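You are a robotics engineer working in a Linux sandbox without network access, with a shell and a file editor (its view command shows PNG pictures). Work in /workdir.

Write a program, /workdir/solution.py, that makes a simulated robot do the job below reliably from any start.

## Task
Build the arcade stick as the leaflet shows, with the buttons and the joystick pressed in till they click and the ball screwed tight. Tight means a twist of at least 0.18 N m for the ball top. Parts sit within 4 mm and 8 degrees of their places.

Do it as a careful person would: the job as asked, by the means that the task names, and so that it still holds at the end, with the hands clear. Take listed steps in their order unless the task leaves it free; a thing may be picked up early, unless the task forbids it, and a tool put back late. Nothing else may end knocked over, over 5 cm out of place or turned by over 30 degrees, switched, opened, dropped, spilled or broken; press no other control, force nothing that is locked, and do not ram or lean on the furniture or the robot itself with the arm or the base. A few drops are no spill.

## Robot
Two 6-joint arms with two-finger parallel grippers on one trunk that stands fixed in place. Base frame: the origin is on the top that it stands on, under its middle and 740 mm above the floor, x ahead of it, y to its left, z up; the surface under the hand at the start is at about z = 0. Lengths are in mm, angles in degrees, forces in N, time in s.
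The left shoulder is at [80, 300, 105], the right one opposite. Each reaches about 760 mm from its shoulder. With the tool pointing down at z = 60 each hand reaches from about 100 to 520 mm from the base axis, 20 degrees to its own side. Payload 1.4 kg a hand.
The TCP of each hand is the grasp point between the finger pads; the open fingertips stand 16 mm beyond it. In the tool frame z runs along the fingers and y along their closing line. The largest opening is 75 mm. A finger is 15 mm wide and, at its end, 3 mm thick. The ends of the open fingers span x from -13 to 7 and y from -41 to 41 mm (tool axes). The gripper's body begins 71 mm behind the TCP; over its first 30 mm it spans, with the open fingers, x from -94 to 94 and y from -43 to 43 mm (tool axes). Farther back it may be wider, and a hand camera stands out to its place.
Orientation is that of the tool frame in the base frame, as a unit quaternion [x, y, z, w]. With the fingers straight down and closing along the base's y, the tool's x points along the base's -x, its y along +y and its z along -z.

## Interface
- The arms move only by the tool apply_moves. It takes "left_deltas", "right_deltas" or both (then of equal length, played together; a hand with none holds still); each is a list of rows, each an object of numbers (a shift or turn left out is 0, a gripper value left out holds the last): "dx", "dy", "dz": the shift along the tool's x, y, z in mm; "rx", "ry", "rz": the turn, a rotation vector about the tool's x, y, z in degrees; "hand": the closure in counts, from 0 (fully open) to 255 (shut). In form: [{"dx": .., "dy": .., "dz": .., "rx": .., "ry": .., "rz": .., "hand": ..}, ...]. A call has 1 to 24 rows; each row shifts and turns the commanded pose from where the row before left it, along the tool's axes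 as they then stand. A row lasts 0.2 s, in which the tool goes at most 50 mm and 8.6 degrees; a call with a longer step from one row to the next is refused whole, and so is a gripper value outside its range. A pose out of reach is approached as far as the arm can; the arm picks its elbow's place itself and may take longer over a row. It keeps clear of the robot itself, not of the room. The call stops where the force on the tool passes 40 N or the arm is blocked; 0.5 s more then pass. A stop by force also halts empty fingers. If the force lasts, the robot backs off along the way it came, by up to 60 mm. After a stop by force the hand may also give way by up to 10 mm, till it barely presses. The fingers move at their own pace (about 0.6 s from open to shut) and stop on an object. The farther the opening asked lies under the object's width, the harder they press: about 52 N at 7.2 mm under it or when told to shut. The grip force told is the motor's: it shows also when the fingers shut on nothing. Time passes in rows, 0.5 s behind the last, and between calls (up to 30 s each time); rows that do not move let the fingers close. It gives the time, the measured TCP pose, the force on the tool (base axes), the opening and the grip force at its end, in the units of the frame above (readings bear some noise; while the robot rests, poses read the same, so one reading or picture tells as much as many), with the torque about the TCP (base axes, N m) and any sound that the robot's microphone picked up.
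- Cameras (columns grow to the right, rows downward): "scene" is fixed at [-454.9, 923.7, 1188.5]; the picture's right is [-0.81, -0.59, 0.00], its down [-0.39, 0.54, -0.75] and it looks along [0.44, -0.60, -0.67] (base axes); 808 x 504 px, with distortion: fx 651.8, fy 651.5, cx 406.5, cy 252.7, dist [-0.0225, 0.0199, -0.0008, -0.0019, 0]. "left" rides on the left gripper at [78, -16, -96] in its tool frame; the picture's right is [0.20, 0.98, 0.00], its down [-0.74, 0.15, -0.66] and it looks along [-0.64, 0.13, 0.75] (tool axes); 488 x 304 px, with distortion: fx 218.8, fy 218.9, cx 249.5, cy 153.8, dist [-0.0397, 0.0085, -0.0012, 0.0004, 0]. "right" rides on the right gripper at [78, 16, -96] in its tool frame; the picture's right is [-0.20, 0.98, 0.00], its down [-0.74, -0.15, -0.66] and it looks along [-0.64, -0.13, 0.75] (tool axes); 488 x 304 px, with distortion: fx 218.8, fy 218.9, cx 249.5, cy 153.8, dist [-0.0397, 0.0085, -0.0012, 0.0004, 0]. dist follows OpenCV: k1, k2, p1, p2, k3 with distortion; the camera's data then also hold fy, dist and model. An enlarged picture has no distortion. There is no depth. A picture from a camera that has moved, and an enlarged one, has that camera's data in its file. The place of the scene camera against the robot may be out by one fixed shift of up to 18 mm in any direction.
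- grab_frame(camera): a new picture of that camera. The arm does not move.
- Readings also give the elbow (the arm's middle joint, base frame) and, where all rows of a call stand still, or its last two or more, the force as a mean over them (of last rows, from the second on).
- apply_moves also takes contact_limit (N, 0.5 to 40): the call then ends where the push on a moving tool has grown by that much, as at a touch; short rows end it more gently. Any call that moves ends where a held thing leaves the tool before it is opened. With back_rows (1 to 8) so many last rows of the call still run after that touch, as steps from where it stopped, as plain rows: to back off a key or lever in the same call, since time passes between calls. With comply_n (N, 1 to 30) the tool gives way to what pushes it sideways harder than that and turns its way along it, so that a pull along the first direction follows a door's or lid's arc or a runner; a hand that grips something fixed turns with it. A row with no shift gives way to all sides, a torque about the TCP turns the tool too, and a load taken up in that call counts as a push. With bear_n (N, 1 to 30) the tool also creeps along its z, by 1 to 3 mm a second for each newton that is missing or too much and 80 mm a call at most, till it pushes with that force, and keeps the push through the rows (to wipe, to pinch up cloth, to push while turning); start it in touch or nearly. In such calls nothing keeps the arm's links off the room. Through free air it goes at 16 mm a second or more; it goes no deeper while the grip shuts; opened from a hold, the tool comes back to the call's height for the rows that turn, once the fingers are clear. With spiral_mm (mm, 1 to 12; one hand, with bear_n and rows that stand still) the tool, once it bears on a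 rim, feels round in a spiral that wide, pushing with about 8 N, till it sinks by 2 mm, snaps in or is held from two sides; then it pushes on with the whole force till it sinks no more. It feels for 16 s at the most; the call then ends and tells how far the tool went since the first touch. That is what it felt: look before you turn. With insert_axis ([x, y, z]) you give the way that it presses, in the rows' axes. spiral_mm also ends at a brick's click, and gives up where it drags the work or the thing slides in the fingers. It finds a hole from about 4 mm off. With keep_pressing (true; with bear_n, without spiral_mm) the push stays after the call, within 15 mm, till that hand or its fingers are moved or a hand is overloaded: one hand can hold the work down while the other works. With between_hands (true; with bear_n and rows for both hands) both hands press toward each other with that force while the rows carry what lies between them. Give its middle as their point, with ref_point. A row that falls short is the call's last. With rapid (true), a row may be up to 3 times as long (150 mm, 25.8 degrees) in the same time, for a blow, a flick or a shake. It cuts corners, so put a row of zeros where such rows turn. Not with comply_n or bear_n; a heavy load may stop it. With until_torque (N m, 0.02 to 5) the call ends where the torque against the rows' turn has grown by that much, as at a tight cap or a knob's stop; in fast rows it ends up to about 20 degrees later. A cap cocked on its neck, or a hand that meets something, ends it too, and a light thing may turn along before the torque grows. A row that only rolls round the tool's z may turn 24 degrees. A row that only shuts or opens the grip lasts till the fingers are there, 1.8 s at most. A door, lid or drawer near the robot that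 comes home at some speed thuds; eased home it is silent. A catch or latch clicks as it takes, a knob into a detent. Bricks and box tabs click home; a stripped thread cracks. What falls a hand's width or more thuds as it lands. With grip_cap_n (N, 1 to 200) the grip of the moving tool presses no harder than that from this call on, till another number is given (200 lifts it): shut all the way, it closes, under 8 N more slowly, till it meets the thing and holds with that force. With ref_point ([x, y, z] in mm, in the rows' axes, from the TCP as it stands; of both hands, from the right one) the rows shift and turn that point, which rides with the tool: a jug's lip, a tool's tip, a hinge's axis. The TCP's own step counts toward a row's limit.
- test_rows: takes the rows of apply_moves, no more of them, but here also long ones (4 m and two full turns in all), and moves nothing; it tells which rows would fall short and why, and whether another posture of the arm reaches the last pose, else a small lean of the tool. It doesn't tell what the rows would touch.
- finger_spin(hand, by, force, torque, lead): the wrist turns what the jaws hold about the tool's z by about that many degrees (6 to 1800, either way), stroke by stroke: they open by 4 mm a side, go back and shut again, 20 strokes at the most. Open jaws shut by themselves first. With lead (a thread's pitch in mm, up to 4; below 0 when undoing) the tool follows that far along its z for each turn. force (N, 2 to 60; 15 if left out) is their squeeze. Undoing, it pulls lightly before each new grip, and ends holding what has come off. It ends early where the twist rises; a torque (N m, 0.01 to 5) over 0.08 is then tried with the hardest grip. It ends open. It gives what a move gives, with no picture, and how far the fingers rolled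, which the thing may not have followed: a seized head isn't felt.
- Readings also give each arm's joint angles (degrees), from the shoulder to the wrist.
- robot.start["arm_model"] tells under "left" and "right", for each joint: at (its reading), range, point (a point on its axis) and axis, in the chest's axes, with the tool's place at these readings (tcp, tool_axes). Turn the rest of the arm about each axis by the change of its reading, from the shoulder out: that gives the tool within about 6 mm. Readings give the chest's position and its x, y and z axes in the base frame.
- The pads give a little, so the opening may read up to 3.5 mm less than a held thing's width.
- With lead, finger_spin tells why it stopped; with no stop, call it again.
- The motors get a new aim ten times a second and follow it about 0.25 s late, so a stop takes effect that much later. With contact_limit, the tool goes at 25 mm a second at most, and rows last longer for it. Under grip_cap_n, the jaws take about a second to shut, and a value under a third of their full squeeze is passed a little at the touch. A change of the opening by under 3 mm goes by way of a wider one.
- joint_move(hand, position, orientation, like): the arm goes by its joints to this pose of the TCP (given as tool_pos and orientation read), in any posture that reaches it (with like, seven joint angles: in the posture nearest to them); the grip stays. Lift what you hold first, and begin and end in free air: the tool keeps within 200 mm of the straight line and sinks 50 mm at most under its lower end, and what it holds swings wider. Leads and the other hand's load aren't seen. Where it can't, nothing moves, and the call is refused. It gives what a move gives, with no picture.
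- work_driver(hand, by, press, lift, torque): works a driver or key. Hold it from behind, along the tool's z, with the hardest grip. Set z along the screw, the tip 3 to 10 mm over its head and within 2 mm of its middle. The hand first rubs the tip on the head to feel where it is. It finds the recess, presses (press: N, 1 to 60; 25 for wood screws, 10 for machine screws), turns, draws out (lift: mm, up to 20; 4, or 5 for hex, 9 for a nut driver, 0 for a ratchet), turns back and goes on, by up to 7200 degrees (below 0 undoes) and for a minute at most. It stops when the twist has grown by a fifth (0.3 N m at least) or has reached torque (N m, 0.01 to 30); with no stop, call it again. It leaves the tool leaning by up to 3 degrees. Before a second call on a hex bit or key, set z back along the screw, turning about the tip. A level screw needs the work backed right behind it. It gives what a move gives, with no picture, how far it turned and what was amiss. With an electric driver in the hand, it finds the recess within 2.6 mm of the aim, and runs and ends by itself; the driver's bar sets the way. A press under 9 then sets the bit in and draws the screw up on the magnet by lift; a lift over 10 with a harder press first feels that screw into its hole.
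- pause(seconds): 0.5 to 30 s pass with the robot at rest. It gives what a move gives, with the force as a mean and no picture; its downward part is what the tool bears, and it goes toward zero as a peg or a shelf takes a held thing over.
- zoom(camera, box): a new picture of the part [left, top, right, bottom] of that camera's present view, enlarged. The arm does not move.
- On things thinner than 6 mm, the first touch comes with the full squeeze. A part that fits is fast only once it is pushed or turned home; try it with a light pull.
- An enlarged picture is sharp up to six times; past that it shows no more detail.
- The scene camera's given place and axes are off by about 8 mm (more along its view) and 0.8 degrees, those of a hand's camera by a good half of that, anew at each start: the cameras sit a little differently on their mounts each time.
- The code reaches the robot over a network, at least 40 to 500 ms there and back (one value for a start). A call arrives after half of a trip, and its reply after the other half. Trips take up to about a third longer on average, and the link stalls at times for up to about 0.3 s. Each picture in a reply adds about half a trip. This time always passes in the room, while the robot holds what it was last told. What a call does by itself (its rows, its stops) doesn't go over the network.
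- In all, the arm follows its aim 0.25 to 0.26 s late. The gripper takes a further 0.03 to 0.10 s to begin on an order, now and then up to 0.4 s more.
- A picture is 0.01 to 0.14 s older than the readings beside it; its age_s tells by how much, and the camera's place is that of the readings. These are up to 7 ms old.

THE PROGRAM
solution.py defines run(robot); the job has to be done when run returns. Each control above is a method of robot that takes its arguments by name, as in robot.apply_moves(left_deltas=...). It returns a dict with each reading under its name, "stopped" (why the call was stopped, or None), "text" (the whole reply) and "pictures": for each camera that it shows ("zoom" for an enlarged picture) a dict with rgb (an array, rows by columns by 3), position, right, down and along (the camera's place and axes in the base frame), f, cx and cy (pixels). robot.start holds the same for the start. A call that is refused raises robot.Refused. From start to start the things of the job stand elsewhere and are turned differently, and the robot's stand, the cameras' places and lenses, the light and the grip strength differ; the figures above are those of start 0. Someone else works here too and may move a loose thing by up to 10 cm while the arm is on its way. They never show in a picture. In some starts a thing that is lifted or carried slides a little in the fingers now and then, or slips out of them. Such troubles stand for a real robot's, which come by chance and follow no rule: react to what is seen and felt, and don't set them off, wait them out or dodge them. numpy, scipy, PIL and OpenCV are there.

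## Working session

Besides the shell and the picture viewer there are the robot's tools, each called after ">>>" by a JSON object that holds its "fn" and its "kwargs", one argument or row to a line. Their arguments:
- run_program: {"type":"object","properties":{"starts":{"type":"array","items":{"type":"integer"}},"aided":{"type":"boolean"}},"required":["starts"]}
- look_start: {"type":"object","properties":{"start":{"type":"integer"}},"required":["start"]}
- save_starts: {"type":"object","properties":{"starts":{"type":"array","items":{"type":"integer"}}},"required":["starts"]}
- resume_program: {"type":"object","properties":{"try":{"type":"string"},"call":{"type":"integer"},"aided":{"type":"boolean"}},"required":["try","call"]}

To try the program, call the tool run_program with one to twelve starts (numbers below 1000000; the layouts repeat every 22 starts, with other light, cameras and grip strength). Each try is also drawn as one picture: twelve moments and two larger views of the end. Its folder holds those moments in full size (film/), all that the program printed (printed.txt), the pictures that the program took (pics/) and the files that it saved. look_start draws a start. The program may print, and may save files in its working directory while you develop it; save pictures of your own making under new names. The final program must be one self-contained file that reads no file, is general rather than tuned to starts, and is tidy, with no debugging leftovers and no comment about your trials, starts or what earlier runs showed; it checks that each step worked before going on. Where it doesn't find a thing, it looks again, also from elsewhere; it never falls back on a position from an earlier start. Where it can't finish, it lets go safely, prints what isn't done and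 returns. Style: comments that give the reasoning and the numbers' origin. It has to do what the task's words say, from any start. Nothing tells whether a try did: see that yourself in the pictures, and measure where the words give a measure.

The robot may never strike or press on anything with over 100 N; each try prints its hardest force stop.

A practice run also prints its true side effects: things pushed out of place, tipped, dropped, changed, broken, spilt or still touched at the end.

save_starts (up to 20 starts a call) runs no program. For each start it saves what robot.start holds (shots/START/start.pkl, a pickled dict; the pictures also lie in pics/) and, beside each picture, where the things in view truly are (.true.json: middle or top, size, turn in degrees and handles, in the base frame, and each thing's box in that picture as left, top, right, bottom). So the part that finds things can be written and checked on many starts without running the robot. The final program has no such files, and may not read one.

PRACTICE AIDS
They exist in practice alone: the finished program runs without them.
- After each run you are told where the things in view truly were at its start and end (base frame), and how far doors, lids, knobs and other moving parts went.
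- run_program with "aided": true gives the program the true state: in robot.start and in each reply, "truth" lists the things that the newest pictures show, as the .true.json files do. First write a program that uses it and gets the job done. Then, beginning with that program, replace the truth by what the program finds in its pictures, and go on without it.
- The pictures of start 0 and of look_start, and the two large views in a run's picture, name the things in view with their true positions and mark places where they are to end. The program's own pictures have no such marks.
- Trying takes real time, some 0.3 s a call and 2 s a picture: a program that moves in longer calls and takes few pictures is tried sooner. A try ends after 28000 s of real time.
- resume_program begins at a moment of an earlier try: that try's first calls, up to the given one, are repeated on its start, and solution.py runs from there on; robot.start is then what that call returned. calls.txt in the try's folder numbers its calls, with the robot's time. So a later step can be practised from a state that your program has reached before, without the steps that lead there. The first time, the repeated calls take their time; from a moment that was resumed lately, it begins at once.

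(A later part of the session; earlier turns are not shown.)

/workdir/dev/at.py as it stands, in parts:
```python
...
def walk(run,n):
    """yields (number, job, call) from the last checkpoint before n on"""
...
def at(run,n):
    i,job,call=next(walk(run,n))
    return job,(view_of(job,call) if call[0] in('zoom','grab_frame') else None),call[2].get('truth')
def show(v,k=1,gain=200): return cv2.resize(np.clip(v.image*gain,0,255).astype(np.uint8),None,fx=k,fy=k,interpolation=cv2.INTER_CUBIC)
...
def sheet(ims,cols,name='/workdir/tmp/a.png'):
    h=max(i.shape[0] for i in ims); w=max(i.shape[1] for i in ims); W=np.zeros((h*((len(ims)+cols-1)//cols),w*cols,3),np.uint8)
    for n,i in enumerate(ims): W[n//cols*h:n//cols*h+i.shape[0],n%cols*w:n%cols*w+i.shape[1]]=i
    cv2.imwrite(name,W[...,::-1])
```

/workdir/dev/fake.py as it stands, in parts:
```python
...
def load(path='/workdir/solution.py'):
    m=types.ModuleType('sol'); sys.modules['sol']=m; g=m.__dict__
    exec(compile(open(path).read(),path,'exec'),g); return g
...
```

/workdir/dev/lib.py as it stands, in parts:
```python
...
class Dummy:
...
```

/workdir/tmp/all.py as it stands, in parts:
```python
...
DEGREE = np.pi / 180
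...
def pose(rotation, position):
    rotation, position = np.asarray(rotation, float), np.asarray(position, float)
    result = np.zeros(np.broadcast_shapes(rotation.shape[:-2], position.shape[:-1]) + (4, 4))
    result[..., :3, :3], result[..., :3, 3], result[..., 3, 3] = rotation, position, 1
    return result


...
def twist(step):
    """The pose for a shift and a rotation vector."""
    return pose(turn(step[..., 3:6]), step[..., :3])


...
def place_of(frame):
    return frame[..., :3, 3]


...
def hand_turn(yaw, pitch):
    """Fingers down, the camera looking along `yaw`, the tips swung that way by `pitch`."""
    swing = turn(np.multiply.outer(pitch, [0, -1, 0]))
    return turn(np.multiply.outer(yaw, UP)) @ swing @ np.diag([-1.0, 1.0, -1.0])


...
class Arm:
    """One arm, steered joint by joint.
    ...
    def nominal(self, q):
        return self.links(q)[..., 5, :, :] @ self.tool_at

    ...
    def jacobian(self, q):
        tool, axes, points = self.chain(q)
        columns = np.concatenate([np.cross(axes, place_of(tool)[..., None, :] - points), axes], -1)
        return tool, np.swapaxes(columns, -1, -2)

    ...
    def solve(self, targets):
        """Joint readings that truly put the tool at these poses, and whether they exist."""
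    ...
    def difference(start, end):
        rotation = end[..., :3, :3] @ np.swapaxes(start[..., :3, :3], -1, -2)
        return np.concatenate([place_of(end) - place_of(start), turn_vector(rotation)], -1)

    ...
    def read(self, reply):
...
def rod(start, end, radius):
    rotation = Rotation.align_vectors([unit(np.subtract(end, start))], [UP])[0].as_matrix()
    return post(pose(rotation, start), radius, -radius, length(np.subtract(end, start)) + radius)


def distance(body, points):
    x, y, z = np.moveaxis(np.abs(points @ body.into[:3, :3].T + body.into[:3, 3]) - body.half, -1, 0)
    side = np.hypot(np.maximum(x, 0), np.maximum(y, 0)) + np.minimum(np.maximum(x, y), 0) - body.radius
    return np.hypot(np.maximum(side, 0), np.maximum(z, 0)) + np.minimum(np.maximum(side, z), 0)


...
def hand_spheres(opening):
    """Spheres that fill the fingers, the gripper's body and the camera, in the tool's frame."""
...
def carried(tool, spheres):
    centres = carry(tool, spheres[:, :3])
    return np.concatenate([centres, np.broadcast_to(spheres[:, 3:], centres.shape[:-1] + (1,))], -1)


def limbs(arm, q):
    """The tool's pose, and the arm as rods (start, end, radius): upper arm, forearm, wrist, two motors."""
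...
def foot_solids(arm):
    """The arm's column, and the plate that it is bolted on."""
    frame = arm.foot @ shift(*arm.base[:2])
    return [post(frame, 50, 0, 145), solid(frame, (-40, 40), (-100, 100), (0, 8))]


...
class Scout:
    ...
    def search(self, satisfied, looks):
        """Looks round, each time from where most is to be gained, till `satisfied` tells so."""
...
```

>>> {"fn": "run_program", "kwargs": {
  "starts": [50],
  "aided": true
}}

```text
start 50: the program ran to its end; ended at 23 s after 81 calls; force stops 0; side effects: none; picture: runs/023_start50/film.png
truly, at the start (base frame, mm): arcade stick case middle [311.0, -255.0, 26.0], turned -96.0 degrees; dust washer middle [275.0, -17.0, 15.0], turned -96.0 degrees; shaft sleeve middle [121.0, -227.0, 16.0], turned 91.0 degrees; joystick unit middle [137.0, -86.0, 37.0], turned 2.0 degrees; ball top middle [501.0, 61.0, 16.0], turned -107.0 degrees; red arcade button middle [481.0, -287.0, 15.0], turned -45.0 degrees; yellow arcade button middle [171.0, -440.0, 15.0], turned 53.0 degrees; green arcade button middle [356.0, -532.0, 15.0], turned -110.0 degrees; blue arcade button middle [162.0, -300.0, 15.0], turned 89.0 degrees; green arcade button middle [316.0, -601.0, 15.0], turned 111.0 degrees; blue arcade button middle [456.0, -467.0, 15.0], turned -136.0 degrees; red arcade button middle [456.0, -395.0, 15.0], turned -112.0 degrees; yellow arcade button middle [151.0, -570.0, 15.0], turned 162.0 degrees; small orange button middle [455.0, -175.0, 15.0], turned -58.0 degrees; small purple button middle [360.0, 56.0, 15.0], turned -61.0 degrees; memory module middle [367.0, 195.0, 28.0], turned -90.0 degrees
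truly, at the end (base frame, mm): arcade stick case middle [311.0, -255.0, 26.0], turned -96.0 degrees; dust washer middle [275.0, -17.0, 15.0], turned -96.0 degrees; shaft sleeve middle [121.0, -227.0, 16.0], turned 91.0 degrees; joystick unit middle [137.0, -86.0, 37.0], turned 2.0 degrees; ball top middle [501.0, 61.0, 16.0], turned -107.0 degrees; red arcade button middle [481.0, -287.0, 15.0], turned -45.0 degrees; yellow arcade button middle [171.0, -440.0, 15.0], turned 53.0 degrees; green arcade button middle [356.0, -532.0, 15.0], turned -110.0 degrees; blue arcade button middle [162.0, -300.0, 15.0], turned 89.0 degrees; green arcade button middle [316.0, -601.0, 15.0], turned 111.0 degrees; blue arcade button middle [456.0, -467.0, 15.0], turned -136.0 degrees; red arcade button middle [456.0, -395.0, 15.0], turned -112.0 degrees; yellow arcade button middle [151.0, -570.0, 15.0], turned 162.0 degrees; small orange button middle [455.0, -175.0, 15.0], turned -58.0 degrees; small purple button middle [360.0, 56.0, 15.0], turned -61.0 degrees; memory module middle [367.0, 195.0, 28.0], turned -90.0 degrees
[  60.1 -299.9   64.1] [[-148.  -88.    2.  -88.    2. -118.]
 [ 173.  118.  175.   88.  178.  118.]]
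right hand would fall short: row 8, 9, 10, 11, 12, 13, 14, 15, 16, 17, 18, 19, 20, 21, 22 (row 8: the arm would meet the robot's body; short by 4.0 mm and 0.0 degrees; no clear posture reaches the last pose from here)
```

```bash
cd /workdir; cat > tmp/s1.py <<'E'
import re
exec(open('dev/lib.py').read())
start=pickle.load(open('shots/6/start.pkl','rb')); arm=Arm(Dummy(start),'right'); arm.errors*=0
rs=[250]+list(range(200,59,-7))
for heading,z,roll,pitch,t in pickle.load(open('runs/023_start50/rows.pkl','rb')):
    m=re.search(r'\(row (\d+): (.*?); short by ([\d.]+) mm and ([\d.]+)',t)
    if not m: print(heading,z,roll,pitch,t[:60]); continue
    i=int(m[1])-1; r=rs[i]+float(m[3]); h=heading*DEGREE
    T=pose(hand_turn(h+roll*DEGREE,pitch*DEGREE),arm.base*[1,1,0]+[r*np.cos(h),r*np.sin(h),z]); q,f=arm.solve(T)
    if 'body' in m[2]:
        tool,rods=limbs(arm,q); H=carried(tool,hand_spheres(50)); col=foot_solids(arm)[0]
        d=distance(col,H[:,:3])-H[:,3]; up=rod(*rods[0]); d2=distance(up,H[:,:3])-H[:,3]
        print(heading,z,roll,pitch,'r',r,'q',np.degrees(q).round().astype(int),'col %.0f'%d.min(),hand_spheres(50)[d.argmin(),:3].round(),'upper %.0f'%d2.min(),'rod-col',[round(float((distance(col,np.linspace(a,b,9))-c).min())) for a,b,c in rods[2:]])
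    else: print(heading,z,roll,pitch,'r',r,m[2][:20])
E
python3 tmp/s1.py | cut -c1-130
```

```text
0 25 0 0 r 162.0 q [  0 -10 137  53  90   0] col 11 [  82.   14. -103.] upper 5 rod-col [125, 124, 168]
0 25 0 15 r 195.0 q [  0 -18 142  41  90   0] col 20 [  82.   14. -103.] upper 7 rod-col [116, 121, 160]
0 25 0 -15 r 132.0 q [  0  -1 134  62  90   0] col 11 [  82.   14. -103.] upper 2 rod-col [132, 125, 174]
0 25 45 0 r 121.0 q [ 12 -23 146  57  90 -33] col 2 [  82.   14. -103.] upper 5 rod-col [77, 73, 119]
0 25 45 15 r 129.0 q [  0 -35 151  54  79 -44] col 9 [  82.   14. -103.] upper 8 rod-col [56, 55, 99]
0 25 45 -15 r 123.0 q [ 18  -7 139  61  97 -26] col 11 [  82.   14. -103.] upper 9 rod-col [108, 102, 150]
0 25 80 0 r 129.0 q [ 18 -26 148  59  90 -62] col 31 [ -6.  38. -58.] upper 9 rod-col [66, 61, 108]
0 25 80 15 r 132.0 q [  0 -31 149  60  75 -80] col 31 [ -6.  38. -58.] upper 8 rod-col [59, 53, 100]
0 25 80 -15 r 123.0 q [ 31 -16 146  60 101 -48] col 31 [ -6.  38. -58.] upper 13 rod-col [77, 73, 119]
0 25 110 0 r 141.0 q [ 18 -29 149  60  90 -92] col 33 [-50.  38. -58.] upper 9 rod-col [57, 51, 98]
0 25 110 15 r 141.0 q [   0  -25  146   65   76 -111] col 33 [-72.  38. -58.] upper 13 rod-col [67, 57, 106]
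0 25 110 -15 r 140.0 q [ 36 -25 151  58 104 -74] col 32 [-28.  38. -58.] upper 13 rod-col [54, 52, 96]
0 25 -80 0 r 131.0 q [-17 -26 147  58  90  63] col 33 [ -6. -38. -58.] upper 11 rod-col [68, 63, 110]
0 25 -80 15 r 133.0 q [  0 -31 149  60 105  80] col 32 [ -6. -38. -58.] upper 9 rod-col [60, 54, 101]
0 25 -80 -15 r 123.0 q [-31 -16 146  60  79  48] col 31 [ -6. -38. -58.] upper 13 rod-col [77, 73, 119]
0 60 0 0 r 147.0 q [  0 -16 133  63  90   0] col 4 [  82.   14. -103.] upper 1 rod-col [125, 115, 165]
0 60 0 15 r 182.0 q [  0 -24 137  51  90   0] col 7 [  82.   14. -103.] upper 6 rod-col [120, 118, 163]
0 60 0 -15 r 111.0 q [  0  -9 133  72  90   0] col 17 [  82.   14. -103.] upper -8 rod-col [122, 106, 159]
0 60 45 0 r 108.0 q [ 13 -29 141  68  90 -32] col 2 [  82.   14. -103.] upper 6 rod-col [85, 69, 122]
0 60 45 15 r 120.0 q [  0 -39 144  64  79 -44] col 4 [  82.   14. -103.] upper 7 rod-col [73, 59, 110]
0 60 45 -15 r 102.0 q [ 20 -15 137  72  96 -24] col 17 [  82.   14. -103.] upper 1 rod-col [101, 84, 137]
0 60 80 0 r 129.0 q [ 18 -29 141  68  90 -62] col 31 [ -6.  38. -58.] upper 16 rod-col [86, 70, 122]
0 60 80 15 r 133.0 q [  0 -32 141  69  75 -80] col 32 [ -6.  38. -58.] upper 14 rod-col [82, 65, 118]
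0 60 80 -15 r 123.0 q [ 31 -19 140  70 101 -48] col 31 [ -6.  38. -58.] upper 19 rod-col [91, 75, 128]
0 60 110 0 r 138.0 q [ 19 -32 142  70  90 -91] col 30 [-50.  38. -58.] upper 12 rod-col [76, 57, 111]
0 60 110 15 r 132.0 q [   0  -30  140   75   76 -111] col 24 [-72.  38. -58.] upper 14 rod-col [81, 60, 113]
0 60 110 -15 r 140.0 q [ 36 -28 144  68 104 -74] col 32 [-28.  38. -58.] upper 13 rod-col [70, 56, 107]
0 60 -80 0 r 129.0 q [-18 -29 141  68  90  62] col 31 [ -6. -38. -58.] upper 16 rod-col [86, 70, 122]
0 60 -80 15 r 133.0 q [  0 -32 141  69 105  80] col 32 [ -6. -38. -58.] upper 14 rod-col [82, 65, 118]
0 60 -80 -15 r 124.0 q [-31 -19 140  70  79  48] col 32 [ -6. -38. -58.] upper 20 rod-col [91, 76, 128]
0 110 0 0 r 95.0 q [  0 -30 130  80  90   0] col 42 [  6. -26.  15.] upper -10 rod-col [120, 95, 149]
0 110 0 15 r 124.0 q [  0 -39 133  71  90   0] col 23 [  82.   14. -103.] upper -8 rod-col [117, 97, 151]
0 110 0 -15 r 79.0 q [  0 -19 128  86  90   0] col 23 [  6. -26.  15.] upper -10 rod-col [124, 96, 150]
0 110 45 0 r 98.0 q [ 14 -32 131  81  90 -31] col 21 [ -3.  35. -42.] upper 2 rod-col [117, 90, 145]
0 110 45 15 r 99.0 q [  0 -43 134  79  79 -44] col 12 [ -3.  35. -42.] upper 2 rod-col [107, 80, 134]
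0 110 45 -15 r 101.0 q [ 21 -18 127  84  96 -24] col 25 [ 6. 26. 15.] upper 11 rod-col [129, 103, 158]
0 110 80 0 r 110.0 q [ 20 -33 132  82  90 -60] col 17 [ -3.  35. -42.] upper 10 rod-col [113, 85, 140]
0 110 80 15 r 113.0 q [  0 -37 132  83  75 -80] col 18 [ -3.  35. -42.] upper 9 rod-col [113, 85, 138]
0 110 80 -15 r 104.0 q [ 35 -25 132  84 100 -44] col 15 [ -3.  35. -42.] upper 14 rod-col [111, 83, 137]
0 110 110 0 r 116.0 q [ 22 -37 133  84  90 -88] col 15 [-34.  35. -42.] upper 15 rod-col [106, 76, 129]
0 110 110 15 r 124.0 joint 4 at its end (
0 110 110 -15 r 120.0 q [ 41 -33 135  83 104 -68] col 16 [-28.  38. -58.] upper 18 rod-col [96, 69, 122]
0 110 -80 0 r 111.0 q [-20 -33 131  82  90  60] col 18 [ -3. -35. -42.] upper 11 rod-col [114, 86, 141]
0 110 -80 15 r 113.0 q [  0 -37 132  83 105  80] col 18 [ -3. -35. -42.] upper 9 rod-col [113, 85, 138]
0 110 -80 -15 r 108.0 q [-34 -24 131  84  79  45] col 19 [ -3. -35. -42.] upper 18 rod-col [113, 86, 140]
0 170 0 0 r 145.0 joint 4 at its end (
0 170 0 15 r 88.0 joint 4 at its end (
0 170 0 -15 r 315.0 joint 4 at its end (
0 170 45 0 r 158.0 joint 4 at its end (
0 170 45 15 r 113.0 joint 4 at its end (
0 170 45 -15 r 308.0 joint 4 at its end (
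0 170 80 0 r 180.0 joint 4 at its end (
0 170 80 15 r 178.0 joint 4 at its end (
0 170 80 -15 r 255.0 joint 4 at its end (
0 170 110 0 r 208.0 joint 4 at its end (
0 170 110 15 r 264.0 joint 4 at its end (
0 170 110 -15 r 184.0 joint 4 at its end (
0 170 -80 0 r 180.0 joint 4 at its end (
0 170 -80 15 r 178.0 joint 4 at its end (
0 170 -80 -15 r 255.0 joint 4 at its end (
-60 25 0 0 r 163.0 q [-60 -10 137  53  90   0] col 12 [  82.  -14. -103.] upper 6 rod-col [126, 125, 169]
-60 25 45 0 r 120.0 q [-48 -23 146  57  90 -33] col 1 [  82.   14. -103.] upper 4 rod-col [76, 72, 118]
-60 25 80 0 r 135.0 q [-43 -25 147  58  90 -63] col 37 [ -6.  38. -58.] upper 15 rod-col [71, 67, 113]
-60 25 110 0 r 150.0 q [-43 -27 148  59  90 -93] col 41 [-50.  38. -58.] upper 18 rod-col [64, 59, 106]
-60 25 -80 0 r 150.0 q [-75 -21 145  56  90  65] col 52 [ -6. -38. -58.] upper 31 rod-col [84, 82, 127]
-60 60 0 0 r 148.0 q [-60 -16 133  63  90   0] col 5 [  82.   14. -103.] upper 2 rod-col [125, 116, 166]
-60 60 45 0 r 109.0 q [-48 -29 141  68  90 -33] col 2 [  82.   14. -103.] upper 7 rod-col [86, 70, 122]
-60 60 80 0 r 129.0 q [-42 -29 141  68  90 -62] col 31 [ -6.  38. -58.] upper 16 rod-col [86, 70, 122]
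-60 60 110 0 r 139.0 q [-42 -32 142  70  90 -92] col 31 [-50.  38. -58.] upper 13 rod-col [76, 58, 112]
-60 60 -80 0 r 140.0 q [-76 -26 139  67  90  64] col 42 [ -6. -38. -58.] upper 28 rod-col [94, 79, 131]
-60 110 0 0 r 95.0 q [-60 -30 130  80  90   0] col 42 [  6. -26.  15.] upper -10 rod-col [120, 95, 149]
-60 110 45 0 r 99.0 q [-47 -31 131  81  90 -32] col 22 [ -3.  35. -42.] upper 3 rod-col [117, 91, 146]
-60 110 80 0 r 110.0 q [-40 -33 132  82  90 -60] col 17 [ -3.  35. -42.] upper 10 rod-col [113, 85, 140]
-60 110 110 0 r 116.0 q [-38 -37 133  84  90 -88] col 15 [-34.  35. -42.] upper 15 rod-col [106, 76, 129]
-60 110 -80 0 r 111.0 q [-80 -33 131  82  90  60] col 18 [ -3. -35. -42.] upper 11 rod-col [114, 86, 141]
-60 170 0 0 r 152.0 joint 4 at its end (
-60 170 45 0 r 159.0 joint 4 at its end (
-60 170 80 0 r 179.0 joint 4 at its end (
-60 170 110 0 r 201.0 joint 4 at its end (
-60 170 -80 0 r 180.0 joint 4 at its end (
```

```bash
cd /workdir; cat > tmp/r3.py <<'E'
exec(open('dev/at.py').read())
aim=None
for i,job,(n,k,r) in walk('022_start53',205):
    a=job.arm
    if i>241: break
    if n=='joint_move': aim=pose(Rotation.from_quat(k['orientation']).as_matrix(),k['position'])
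    if n=='apply_moves' and aim is not None:
        for w in k['right_deltas']: aim=aim@twist(np.r_[w['dx'],w['dy'],w['dz'],np.radians([w['rx'],w['ry'],w['rz']])])
    if n in('joint_move','apply_moves') and aim is not None and i>213:
        q=a.q.copy()
        for _ in range(9):
            F,J=a.jacobian(q); q=q+np.linalg.lstsq(J,a.difference(F,aim),rcond=None)[0]
        print(i,n[:5],'aim',place_of(aim).round(),'read',place_of(a.nominal(a.q)).round(),'true',place_of(a.tool).round(),'lag',np.degrees(q-a.q).round(1),r['text'].split('\n')[0][:50] if not r['text'].startswith('time') else '')
print(np.degrees(a.errors), place_of(a.foot))
job,v,T=at('022_start53',217); _,v2,_=at('022_start53',233); sheet([show(v,1.3),show(v2,1.3)],2)
E
python3 tmp/r3.py
```

```text
214 joint aim [ 392. -296.   73.] read [ 392. -296.   75.] true [ 376. -298.   77.] lag [-0.   0.2  0.2 -0.2  0.1 -0. ] 
215 apply aim [ 393. -296.   97.] read [ 391. -295.   88.] true [ 375. -298.   89.] lag [-0.1 -1.1 -0.9  0.5  0.1 -0. ] 
216 apply aim [ 574. -501.  114.] read [ 573. -501.  103.] true [ 557. -495.   94.] lag [-0.1 -3.1  3.9 -2.8 -0.7 -0.6] 
219 apply aim [ 588. -498.   47.] read [ 590. -499.   69.] true [ 574. -494.   58.] lag [ 0.5  1.4  1.7 -1.2  1.4 -0.3] 
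220 joint aim [ 580. -502.   44.] read [ 583. -500.   54.] true [ 567. -494.   43.] lag [ 0.  -0.1  2.2 -1.5  1.  -0.6] 
222 joint aim [ 581. -503.   17.] read [ 584. -501.   52.] true [ 568. -494.   41.] lag [ 0.4  3.4  0.7 -1.3  2.6  0.3] 
224 joint aim [ 582. -503.   12.] read [ 584. -501.   52.] true [ 568. -494.   41.] lag [ 0.4  3.8  1.1 -1.9  2.7  0.4] 
226 joint aim [ 583. -504.   13.] read [ 584. -501.   51.] true [ 568. -495.   40.] lag [ 0.5  3.8  0.9 -2.2  2.8  0.4] 
228 joint aim [ 585. -505.   13.] read [ 585. -501.   51.] true [ 569. -495.   40.] lag [ 0.4  3.6  1.1 -2.4  2.8  0.3] 
230 apply aim [ 585. -505.   13.] read [ 594. -509.   38.] true [ 578. -502.   27.] lag [0.3 1.8 1.1 0.9 1.1 0.6] 
231 apply aim [ 594. -508.   44.] read [ 594. -510.   51.] true [ 577. -504.   40.] lag [ 0.3  1.2 -1.1  0.7  0.5  0.2] 
232 apply aim [ 588. -500.  100.] read [ 585. -501.   89.] true [ 569. -496.   79.] lag [ 0.3 -1.7  1.2 -1.3  0.6  0.7] 
235 apply aim [ 586. -502.  113.] read [ 586. -502.   99.] true [ 570. -497.   89.] lag [ 0.  -1.8  0.7 -0.6  0.4  0.5] 
236 apply aim [ 567. -511.  108.] read [ 565. -510.   92.] true [ 549. -504.   83.] lag [-0.3 -1.5 -0.4 -0.2 -1.  -0.7] 
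239 apply aim [ 562. -511.   26.] read [ 562. -507.   33.] true [ 546. -500.   23.] lag [-0.   0.6  0.5 -0.9  1.1 -0.3] 
240 joint aim [ 562. -514.   16.] read [ 561. -509.   32.] true [ 545. -502.   23.] lag [-0.2  2.3 -0.6 -0.9  0.9  0.2] 
[[ 0.55 -0.17 -0.02  2.61  2.3  -0.63]
 [-0.    0.05  0.11  0.42  0.77  0.  ]
 [ 0.12  0.04  0.06  0.04  0.07 -0.07]] [-1.57  1.96  1.27]
```

View /workdir/tmp/a.png

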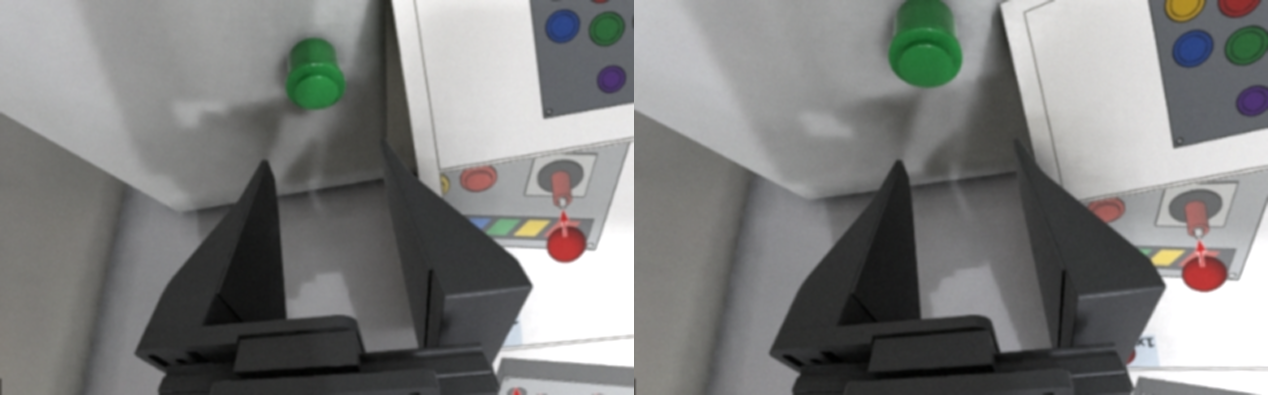

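```bash
cd /workdir && ls -la src dev && wc -l src/* && cat src/a_base.py src/b_arm.py
```

```text
dev:
total 108
drwxr-xr-x 2 agent agent  4096 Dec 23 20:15 .
drwxr-xr-x 9 agent agent  4096 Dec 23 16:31 ..
-rw-r--r-- 1 agent agent  2859 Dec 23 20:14 at.py
-rw-r--r-- 1 agent agent   554 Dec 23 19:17 build.py
-rw-r--r-- 1 agent agent  1564 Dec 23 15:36 e1.py
-rw-r--r-- 1 agent agent   994 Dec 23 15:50 e2.py
-rw-r--r-- 1 agent agent  2345 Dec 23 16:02 e3.py
-rw-r--r-- 1 agent agent  1814 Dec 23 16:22 e4.py
-rw-r--r-- 1 agent agent   993 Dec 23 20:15 e5.py
-rw-r--r-- 1 agent agent 11271 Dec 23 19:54 fake.py
-rwxr-xr-x 1 agent agent   365 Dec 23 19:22 fk.sh
-rw-r--r-- 1 agent agent  3509 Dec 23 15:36 kin0.py
-rw-r--r-- 1 agent agent   988 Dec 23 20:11 lg.py
-rw-r--r-- 1 agent agent  1205 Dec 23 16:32 lib.py
-rw-r--r-- 1 agent agent  3095 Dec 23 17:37 m1.py
-rw-r--r-- 1 agent agent  1079 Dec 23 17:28 m2.py
-rw-r--r-- 1 agent agent  4524 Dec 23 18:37 m3.py
-rw-r--r-- 1 agent agent  1607 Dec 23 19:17 m4.py
-rw-r--r-- 1 agent agent  2070 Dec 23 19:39 m5.py
-rw-r--r-- 1 agent agent   261 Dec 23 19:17 main.py
-rw-r--r-- 1 agent agent  2560 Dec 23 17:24 replay.py
-rw-r--r-- 1 agent agent  1934 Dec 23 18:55 views.py
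-rw-r--r-- 1 agent agent  5758 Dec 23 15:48 vis0.py

src:
total 132
drwxr-xr-x 2 agent agent  4096 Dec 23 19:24 .
drwxr-xr-x 9 agent agent  4096 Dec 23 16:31 ..
-rw-r--r-- 1 agent agent  3142 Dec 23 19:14 a_base.py
-rw-r--r-- 1 agent agent 17049 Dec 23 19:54 b_arm.py
-rw-r--r-- 1 agent agent 10505 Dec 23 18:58 c_vision.py
-rw-r--r-- 1 agent agent  6796 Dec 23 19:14 d_models.py
-rw-r--r-- 1 agent agent 15728 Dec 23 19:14 e_find.py
-rw-r--r-- 1 agent agent  7605 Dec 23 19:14 f_clear.py
-rw-r--r-- 1 agent agent  9686 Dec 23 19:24 g_bench.py
-rw-r--r-- 1 agent agent  4386 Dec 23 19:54 h_plan.py
-rw-r--r-- 1 agent agent  9216 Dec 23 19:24 i_scout.py
-rw-r--r-- 1 agent agent 17264 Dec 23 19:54 j_job.py
-rw-r--r-- 1 agent agent  3146 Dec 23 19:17 z_dev.py
   114 src/a_base.py
   339 src/b_arm.py
   197 src/c_vision.py
   151 src/d_models.py
   295 src/e_find.py
   160 src/f_clear.py
   185 src/g_bench.py
    86 src/h_plan.py
   186 src/i_scout.py
   346 src/j_job.py
    82 src/z_dev.py
  2141 total
"""Builds the arcade stick that the leaflet shows.

Lengths are in mm, forces in N and angles in radians unless a comment says otherwise.
A pose is a 4 x 4 matrix.  A part's frame has its origin in the middle of its foot; the
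case's frame has it in the middle of the top plate, x along the long side.
"""
import itertools
from collections import namedtuple
from dataclasses import dataclass

import cv2
import numpy as np
from scipy.optimize import least_squares
from scipy.spatial.transform import Rotation

DEGREE = np.pi / 180
UP = np.array([0.0, 0.0, 1.0])


class Setback(Exception):
    """A step did not work out; the job can go on after a new look."""


# ---------------------------------------------------------------- geometry

def turn(vector):
    vector = np.array(vector, float)
    return Rotation.from_rotvec(vector.reshape(-1, 3)).as_matrix().reshape(vector.shape + (3,))


def turn_vector(matrix):
    return Rotation.from_matrix(matrix.reshape(-1, 3, 3)).as_rotvec().reshape(matrix.shape[:-1])


def pose(rotation, position):
    rotation, position = np.asarray(rotation, float), np.asarray(position, float)
    result = np.zeros(np.broadcast_shapes(rotation.shape[:-2], position.shape[:-1]) + (4, 4))
    result[..., :3, :3], result[..., :3, 3], result[..., 3, 3] = rotation, position, 1
    return result


def inverse(frame):
    return np.linalg.inv(frame)


def shift(x=0.0, y=0.0, z=0.0):
    return pose(np.eye(3), (x, y, z))


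def upright(x, y, z=0.0, yaw=0.0):
    return pose(turn(np.multiply.outer(yaw, UP)), np.stack(np.broadcast_arrays(x, y, z), -1))


def twist(step):
    """The pose for a shift and a rotation vector."""
    return pose(turn(step[..., 3:6]), step[..., :3])


def untwist(frame):
    return np.concatenate([frame[..., :3, 3], turn_vector(frame[..., :3, :3])], -1)


def carry(frame, points):
    return np.asarray(points, float) @ np.swapaxes(frame[..., :3, :3], -1, -2) + frame[..., None, :3, 3]


def place_of(frame):
    return frame[..., :3, 3]


def yaw_of(frame):
    return np.arctan2(frame[..., 1, 0], frame[..., 0, 0])


def tilt_of(frame):
    return np.arccos(np.clip(frame[..., 2, 2], -1, 1))


def length(vector):
    return np.linalg.norm(vector, axis=-1)


def apart(first, second):
    """The level distance between two points."""
    return length((first - second)[..., :2])


def unit(vector):
    return vector / np.maximum(length(vector), 1e-9)[..., None]


def wrap(angle, period=2 * np.pi):
    return (angle + period / 2) % period - period / 2


def hand_turn(yaw, pitch):
    """Fingers down, the camera looking along `yaw`, the tips swung that way by `pitch`."""
    swing = turn(np.multiply.outer(pitch, [0, -1, 0]))
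    return turn(np.multiply.outer(yaw, UP)) @ swing @ np.diag([-1.0, 1.0, -1.0])


def ring(radius, z=0.0, count=48):
    angle = np.arange(count) * 2 * np.pi / count
    return np.column_stack([radius * np.cos(angle), radius * np.sin(angle), np.full(count, z)])


def drum(radius, low, high):
    return np.vstack([ring(radius, low), ring(radius, high)])


def block(xs, ys, zs):
    return np.array(list(itertools.product(xs, ys, zs)), float)


# ---------------------------------------------------------------- the arm

# Measured on this kind of arm: the motors' stiffness (N m/rad) and how far the aim
# has to lead a joint before its friction lets go.
STIFFNESS = np.array([80.0, 80.0, 80.0, 10.0, 10.0, 10.0])
FRICTION = np.array([0.35, 1.0, 0.8, 0.55, 0.55, 0.55]) * DEGREE
# The joints' true angles differ from their readings by an offset, a sag under the
# arm's weight (per N m) and play in the gears.  These are the usual values and their
# spread; the calibration finds the present ones.
USUAL_ERRORS = np.array([[0, 0, 0, 0, 0, 0],
                         [0, 0.06, 0.12, 0.4, 0.7, 0],
                         [0.1, 0.05, 0.05, 0.08, 0.08, 0.15]]) * DEGREE
ERROR_SPREAD = np.array([[2.5, 2.5, 2.5, 2.5, 2.5, 2.5],
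                         [0.001, 0.05, 0.06, 0.25, 0.25, 0.001],
                         [0.06, 0.04, 0.04, 0.06, 0.06, 0.15]]) * DEGREE
# The arm's foot may also stand off its place and lean (three shifts, three turns).
USUAL_FOOT = np.array([0, 0, 0, 0, -0.8 * DEGREE, 0])
FOOT_SPREAD = np.array([10, 4, 3, 0.5 * DEGREE, 0.5 * DEGREE, 1e-4])
# Rough masses (kg) of the links behind joints 2 to 6, only for the shape of the sag.
LINK_MASSES = np.array([1.3, 1.0, 0.45, 0.4, 0.7])
# An aim beyond a joint's range is clipped and so lost track of; friction lead and
# the controller's scatter need this much room.
LIMIT_ROOM = 2.5 * DEGREE
FULL_OPENING = 75.0


class Link:
    """The robot's controls.  A refusal becomes a Setback, and sounds are kept till they are cleared."""

    def __init__(self, robot):
        self.robot, self.start, self.heard = robot, robot.start, ""

    def call(self, control, **arguments):
        try:
            reply = getattr(self.robot, control)(**arguments)
        except self.robot.Refused as refusal:
            raise Setback(f"{control} was refused: {refusal}") from None
        self.heard += f" {reply.get('heard') or ''}"
        return reply


class Arm:
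    """One arm, steered joint by joint.

    The robot only takes steps of a commanded pose and never tells that pose, so it is
    set once by joint_move and from then on kept here as the joint angles `aim`.
    """

    def __init__(self, link, side):
        self.link, self.side = link, side
        model = link.start["arm_model"][side]
        chest = np.array(link.start["chest position"], float)
        self.used = [i for i, (low, high) in enumerate(model["range"]) if low < high]
        self.at = np.radians(model["at"])[self.used]
        self.limits = np.radians(model["range"])[self.used].T
        self.points = np.array(model["point"])[self.used] + chest
        self.axes = unit(np.array(model["axis"])[self.used])
        rotation = Rotation.from_matrix(np.transpose(model["tool_axes"])).as_matrix()
        self.tool_at = pose(rotation, model["tcp"] + chest)
        self.screws = np.zeros((6, 4, 4))
        self.screws[:, :3, :3] = np.cross(np.eye(3), self.axes[:, None])
        self.screws[:, :3, 3] = np.cross(self.points, self.axes)
        self.base = self.points[0]
        self.sense = np.sign(self.axes[0, 2])   # the arms are mirrored: joint 1 counts inward on both
        self.errors, self.foot = USUAL_ERRORS.copy(), np.eye(4)
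        self.given_mount = inverse(self.tool_at) @ camera_pose(link.start["pictures"][side])
        self.mount = self.given_mount
        self.aim = None
        self.bias = np.zeros(6)   # the part of aim minus reading that is not friction
        self.way = np.zeros(6)    # -1 to 1: on which side of its play each gear stands
        self.q = self.at
        self.read(link.start)

    # ---- kinematics; all of it also works on stacks of postures

    def links(self, q):
        """How each link has moved from the model's posture."""
        angle = (q - self.at)[..., None, None]
        steps = np.eye(4) + np.sin(angle) * self.screws + (1 - np.cos(angle)) * (self.screws @ self.screws)
        for i in range(1, 6):
            steps[..., i, :, :] = steps[..., i - 1, :, :] @ steps[..., i, :, :]
        return steps

    def nominal(self, q):
        return self.links(q)[..., 5, :, :] @ self.tool_at

    def chain(self, q):
        """The tool's pose and each joint's axis and point."""
        links = self.links(q)
        axes = np.einsum("...ij,...j->...i", links[..., :3, :3], self.axes)
        points = np.einsum("...ij,...j->...i", links[..., :3, :3], self.points) + place_of(links)
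        return links[..., 5, :, :] @ self.tool_at, axes, points

    def jacobian(self, q):
        tool, axes, points = self.chain(q)
        columns = np.concatenate([np.cross(axes, place_of(tool)[..., None, :] - points), axes], -1)
        return tool, np.swapaxes(columns, -1, -2)

    def moments(self, q):
        """The weight's moment about each joint, in N m."""
        tool, axes, points = self.chain(q)
        hand = carry(tool, [[-38, 0, -110]])
        centres = np.concatenate([(points[..., 1:3, :] + points[..., 2:4, :]) / 2, points[..., 4:, :], hand], -2)
        levers = centres[..., None, :, :] - points[..., :, None, :]
        borne = np.triu(np.ones((6, 5)), -1) * LINK_MASSES * 9.81e-3
        return (np.cross(np.einsum("...jmk,jm->...jk", levers, borne), -UP) * axes).sum(-1)

    def bend(self, q, way=0.0, errors=None):
        """True minus read joint angles."""
        offset, sag, play = self.errors if errors is None else errors
        return offset + sag * self.moments(q) - play * way

    def tool_for(self, q, way=0.0):
        return self.foot @ self.nominal(q + self.bend(q, way))

    def true_chain(self, q, way=0.0):
        tool, axes, points = self.chain(q + self.bend(q, way))
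        return self.foot @ tool, axes @ self.foot[:3, :3].T, carry(self.foot, points)

    @property
    def tool(self):
        return self.tool_for(self.q, self.way)

    def solve(self, targets):
        """Joint readings that truly put the tool at these poses, and whether they exist."""
        targets = inverse(self.foot) @ targets
        wrist = carry(targets, [[-44, 0, -166]])[..., 0, :] - self.base
        heading = np.arctan2(wrist[..., 1], wrist[..., 0])
        q = np.zeros(heading.shape + (6,)) + np.array([0, 15, 90, 60, 90, 0]) * DEGREE
        q[..., 0] = self.sense * heading
        q[..., 5] = self.sense * wrap(heading - np.arctan2(-targets[..., 0, 1], targets[..., 1, 1]))
        weight = np.array([1, 1, 1, 200, 200, 200])   # a radian counts as the hand's length
        for _ in range(16):
            tool, jacobian = self.jacobian(q)
            miss = weight * self.difference(tool, targets)
            jacobian = jacobian * weight[:, None]
            across = np.swapaxes(jacobian, -1, -2)
            step = np.linalg.solve(across @ jacobian + 9 * np.eye(6), across @ miss[..., None])[..., 0]
            q = q + step / np.maximum(1, np.abs(step).max(-1, keepdims=True) / 0.4)
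        q = q - self.bend(q - self.bend(q))
        return q, (length(miss) < 0.1) & (self.range_left(q) > 0)

    @staticmethod
    def difference(start, end):
        rotation = end[..., :3, :3] @ np.swapaxes(start[..., :3, :3], -1, -2)
        return np.concatenate([place_of(end) - place_of(start), turn_vector(rotation)], -1)

    def range_left(self, q):
        room = np.minimum(q - self.limits[0], self.limits[1] - q).min(-1) - LIMIT_ROOM
        return np.minimum(room, q[..., 2] - 15 * DEGREE)   # a straight elbow cannot be steered

    # ---- readings

    def read(self, reply):
        def value(name):
            return np.array(reply[self.side + "_" + name], float)

        # The angles are told to 0.1 degree (0.7 mm at the tool), the tool's place to
        # 0.1 mm: weigh each by its rounding.
        q = np.radians(value("joint angles")[self.used])
        told = pose(Rotation.from_quat(value("orientation")).as_matrix(), value("tool_pos"))
        tool, jacobian = self.jacobian(q)
        weight = np.array([1, 1, 1, 80, 80, 80]) / 0.05
        system = np.vstack([jacobian * weight[:, None], np.eye(6) / (0.03 * DEGREE)])
        q = q + np.linalg.lstsq(system, np.r_[weight * self.difference(tool, told), np.zeros(6)], rcond=None)[0]
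        self.way = np.clip(self.way + (q - self.q) / (0.2 * DEGREE), -1, 1)
        self.q = q
        self.opening = float(value("opening"))
        self.force = value("mean force" if self.side + "_mean force" in reply else "force")
        self.torque = value("torque")
        return reply

    # ---- motion

    def aim_at(self, aim):
        """Sets the commanded pose outright."""
        aim = np.clip(aim, self.limits[0] + DEGREE / 2, self.limits[1] - DEGREE / 2)
        target = self.nominal(aim)
        self.aim = None
        reply = self.read(self.link.call(
            "joint_move", hand=self.side, position=place_of(target).tolist(),
            orientation=Rotation.from_matrix(target[:3, :3]).as_quat().tolist()))
        if reply["stopped"]:
            raise Setback(f"the {self.side} arm was stopped: {reply['stopped']}")
        self.aim = aim

    def anchor(self):
        """Makes the commanded pose known again, without moving the arm."""
        if self.aim is None:
            self.aim_at(self.q + self.bias)

    def send(self, aims, opening=None, **options):
        """Plays these aims, a row each (more where a step is too long for one)."""
        path = [self.aim]
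        for aim in np.clip(aims, self.limits[0] + DEGREE / 2, self.limits[1] - DEGREE / 2):
            for count in itertools.count(1):
                part = np.linspace(path[-1], aim, count + 1)
                steps = self.steps(part)
                if length(steps[:, :3]).max() < 49 and length(steps[:, 3:]).max() < 8.5 * DEGREE:
                    break
            path += list(part[1:])
        rows = [dict(zip(("dx", "dy", "dz", "rx", "ry", "rz"), np.r_[step[:3], np.degrees(step[3:])].tolist()))
                for step in self.steps(np.array(path)).round(9)]
        if opening is not None:
            rows[0]["hand"] = int(round(255 * (1 - np.clip(opening / FULL_OPENING, 0, 1))))
        self.aim = None
        for first in range(0, len(rows), 24):
            reply = self.read(self.link.call("apply_moves", **{self.side + "_deltas": rows[first:first + 24]}, **options))
            if reply["stopped"]:
                raise Setback(f"the {self.side} arm was stopped: {reply['stopped']}")
        self.aim = path[-1]

    def steps(self, path):
        tools = self.nominal(path)
        return untwist(inverse(tools[:-1]) @ tools[1:])

    def follow(self, postures, pace=30.0, opening=None, wait=0, free=True, **options):
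        """Goes through these postures at `pace` mm a row, leading each joint by its friction.

        It first waits so many rows for the fingers.  A move that isn't `free` may be held back.
        """
        self.anchor()
        path = np.vstack([self.q, postures])
        steps = self.steps(path)
        # 4.5 mm count as a degree, so that turns of the hand take their time too.
        spans = np.maximum.reduce([length(steps[:, :3]), length(steps[:, 3:]) * 260,
                                   np.abs(np.diff(path, axis=0)).max(1) * 200])
        along = np.r_[0, np.cumsum(spans + 1e-6)]
        count = int(np.ceil(along[-1] / pace)) + (2 if along[-1] > 8 else 0)
        speed = np.minimum(np.minimum(np.arange(count) + 1.0, count - np.arange(count) - 0.5), 2.0)
        marks = np.r_[0, np.cumsum(speed)] / speed.sum() * along[-1]
        path = np.column_stack([np.interp(marks, along, joint) for joint in path.T])
        lead, aims = np.clip(self.aim - self.q - self.bias, -FRICTION, FRICTION), []
        for before, after in zip(path, path[1:]):
            lead = np.where(np.abs(after - before) > 0.03 * DEGREE, np.sign(after - before) * FRICTION, lead)
            aims.append(after + self.bias + lead)
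        self.send([self.aim] * wait + aims + aims[-1:], opening, **options)
        # Each row adds a little scatter to the robot's own aim; where the joints end tells of it.
        moved = free & (np.abs(path[-1] - path[max(0, count - 2)]) > 0.4 * DEGREE)
        self.aim = self.aim - np.where(moved, 0.5 * np.clip(path[-1] - self.q, -DEGREE, DEGREE), 0)

    def line(self, target, start=None):
        """Postures along the straight way to a pose of the tool, or None."""
        start = self.tool if start is None else start
        step = self.difference(start, target)
        share = np.linspace(0, 1, int(max(length(step[:3]), 200 * length(step[3:])) / 12) + 2)[1:, None]
        q, found = self.solve(pose(turn(share * step[3:]) @ start[:3, :3], place_of(start) + share * step[:3]))
        return q if found[-1] and found.mean() > 0.6 else None

    def go(self, target, pace=14.0, opening=None, wait=0, free=True):
        postures = self.line(target)
        if postures is None:
            raise Setback(f"the {self.side} arm cannot reach {place_of(target).round()}")
        self.follow(postures, pace, opening, wait, free)

    def fingers(self, opening, rows=3, **options):
        self.anchor()
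        self.send([self.aim] * rows, opening, **options)

    def nudge(self, step, learn=True):
        """Turns some joints by a little, while the others rest inside their friction.

        Rows scatter by about 1 mm; joint_move repeats to a third of that.
        """
        side = np.sign(step)
        self.aim_at(self.q + step + self.bias + side * FRICTION)
        self.read(self.link.call("pause", seconds=0.5))   # the wrist creeps for that long
        if learn:
            seen = np.clip(self.aim - self.q - side * FRICTION, -1.5 * DEGREE, 1.5 * DEGREE)
            self.bias = np.where(side != 0, seen, self.bias)

    def levers(self, point):
        """Where a point that rides with the tool is, and how each joint moves it (a row each)."""
        tool, axes, points = self.true_chain(self.q, self.way)
        here = carry(tool, [point])[0]
        return here, np.cross(axes, here - points)

    def sink(self, point, depth, learn=False):
        """Lowers a point of the tool by the shoulder alone, which moves it nearly straight down."""
        self.nudge(np.eye(6)[1] * -depth / self.levers(point)[1][1, 2], learn)

    def trim(self, point, goal, above=0.0, across=0.45, yaw=None, tries=5):
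        """Holds a point of the tool so high above `goal` that sinking brings it there.

        The two wrist joints do it, at the cost of a quarter degree of tilt for each mm:
        they are the ones that can make small steps.
        """
        for _ in range(tries):
            here, levers = self.levers(point)
            step = np.zeros(6)
            if yaw is not None:
                step[5] = wrap(np.arctan2(-self.tool[0, 1], self.tool[1, 1]) - yaw)
                step[5] *= abs(step[5]) > 0.25 * DEGREE
            step[[1, 3, 4]] = np.linalg.solve(levers[[1, 3, 4]].T, goal - here - levers[5] * step[5])
            step[1] += above / levers[1, 2]
            effect = length(levers * step[:, None])
            step[:5] *= (effect > [0, 1.4, 0, across, across, 0])[:5]
            if not step.any():
                return
            if max(effect[3], effect[4]) > 4:
                miss = np.r_[goal + above * UP - here, 0, 0, 0]
                step = np.linalg.lstsq(self.jacobian(self.q)[1], miss, rcond=None)[0]
                step *= np.abs(step) > 0.1 * DEGREE
            self.nudge(step)

    def lead_for(self, point, force, torque=np.zeros(3)):
        """How far the aim has to lead each joint for a point of the tool to push and twist so hard.

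        Led by just that, the soft wrist doesn't swerve.
        """
        axes = self.true_chain(self.q, self.way)[1]
        return (self.levers(point)[1] @ force / 1000 + axes @ torque) / STIFFNESS

    def press(self, point, force, rows=3):
        """Pushes straight down at a point that already touches, the force growing evenly."""
        self.anchor()
        goal = self.q + self.bias + self.lead_for(point, -force * UP) + np.eye(6)[1] * FRICTION
        self.send(list(np.linspace(self.aim, goal, rows + 1)[1:]) + [goal])

    def pinned(self, point):
        """Whether something holds a point of the tool from the sides, as a stud holds what sits on it.

        The wrist is led 6 mm one way and 12 back, with 3 N at the most.
        """
        places, per_mm = [], np.eye(6)[4] / length(self.levers(point)[1][4])
        for step in (6, -12):
            self.nudge(step * per_mm, False)
            places.append(self.levers(point)[0])
        print("dev: pinned", apart(*places), self.force)  # dev
        self.nudge(apart(*places) / 2 * per_mm, False)
        return apart(*places) < 7.5

    def wring(self, torque):
        """Twists clockwise about the upright, with that torque at most; returns what the thing bears at rest."""
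        lead = self.lead_for(np.zeros(3), np.zeros(3), -torque * UP)
        lead[5] += np.sign(lead[5]) * FRICTION[5]
        self.aim_at(self.q + self.bias + lead)
        self.read(self.link.call("pause", seconds=0.5))
        return self.torque[2]
```

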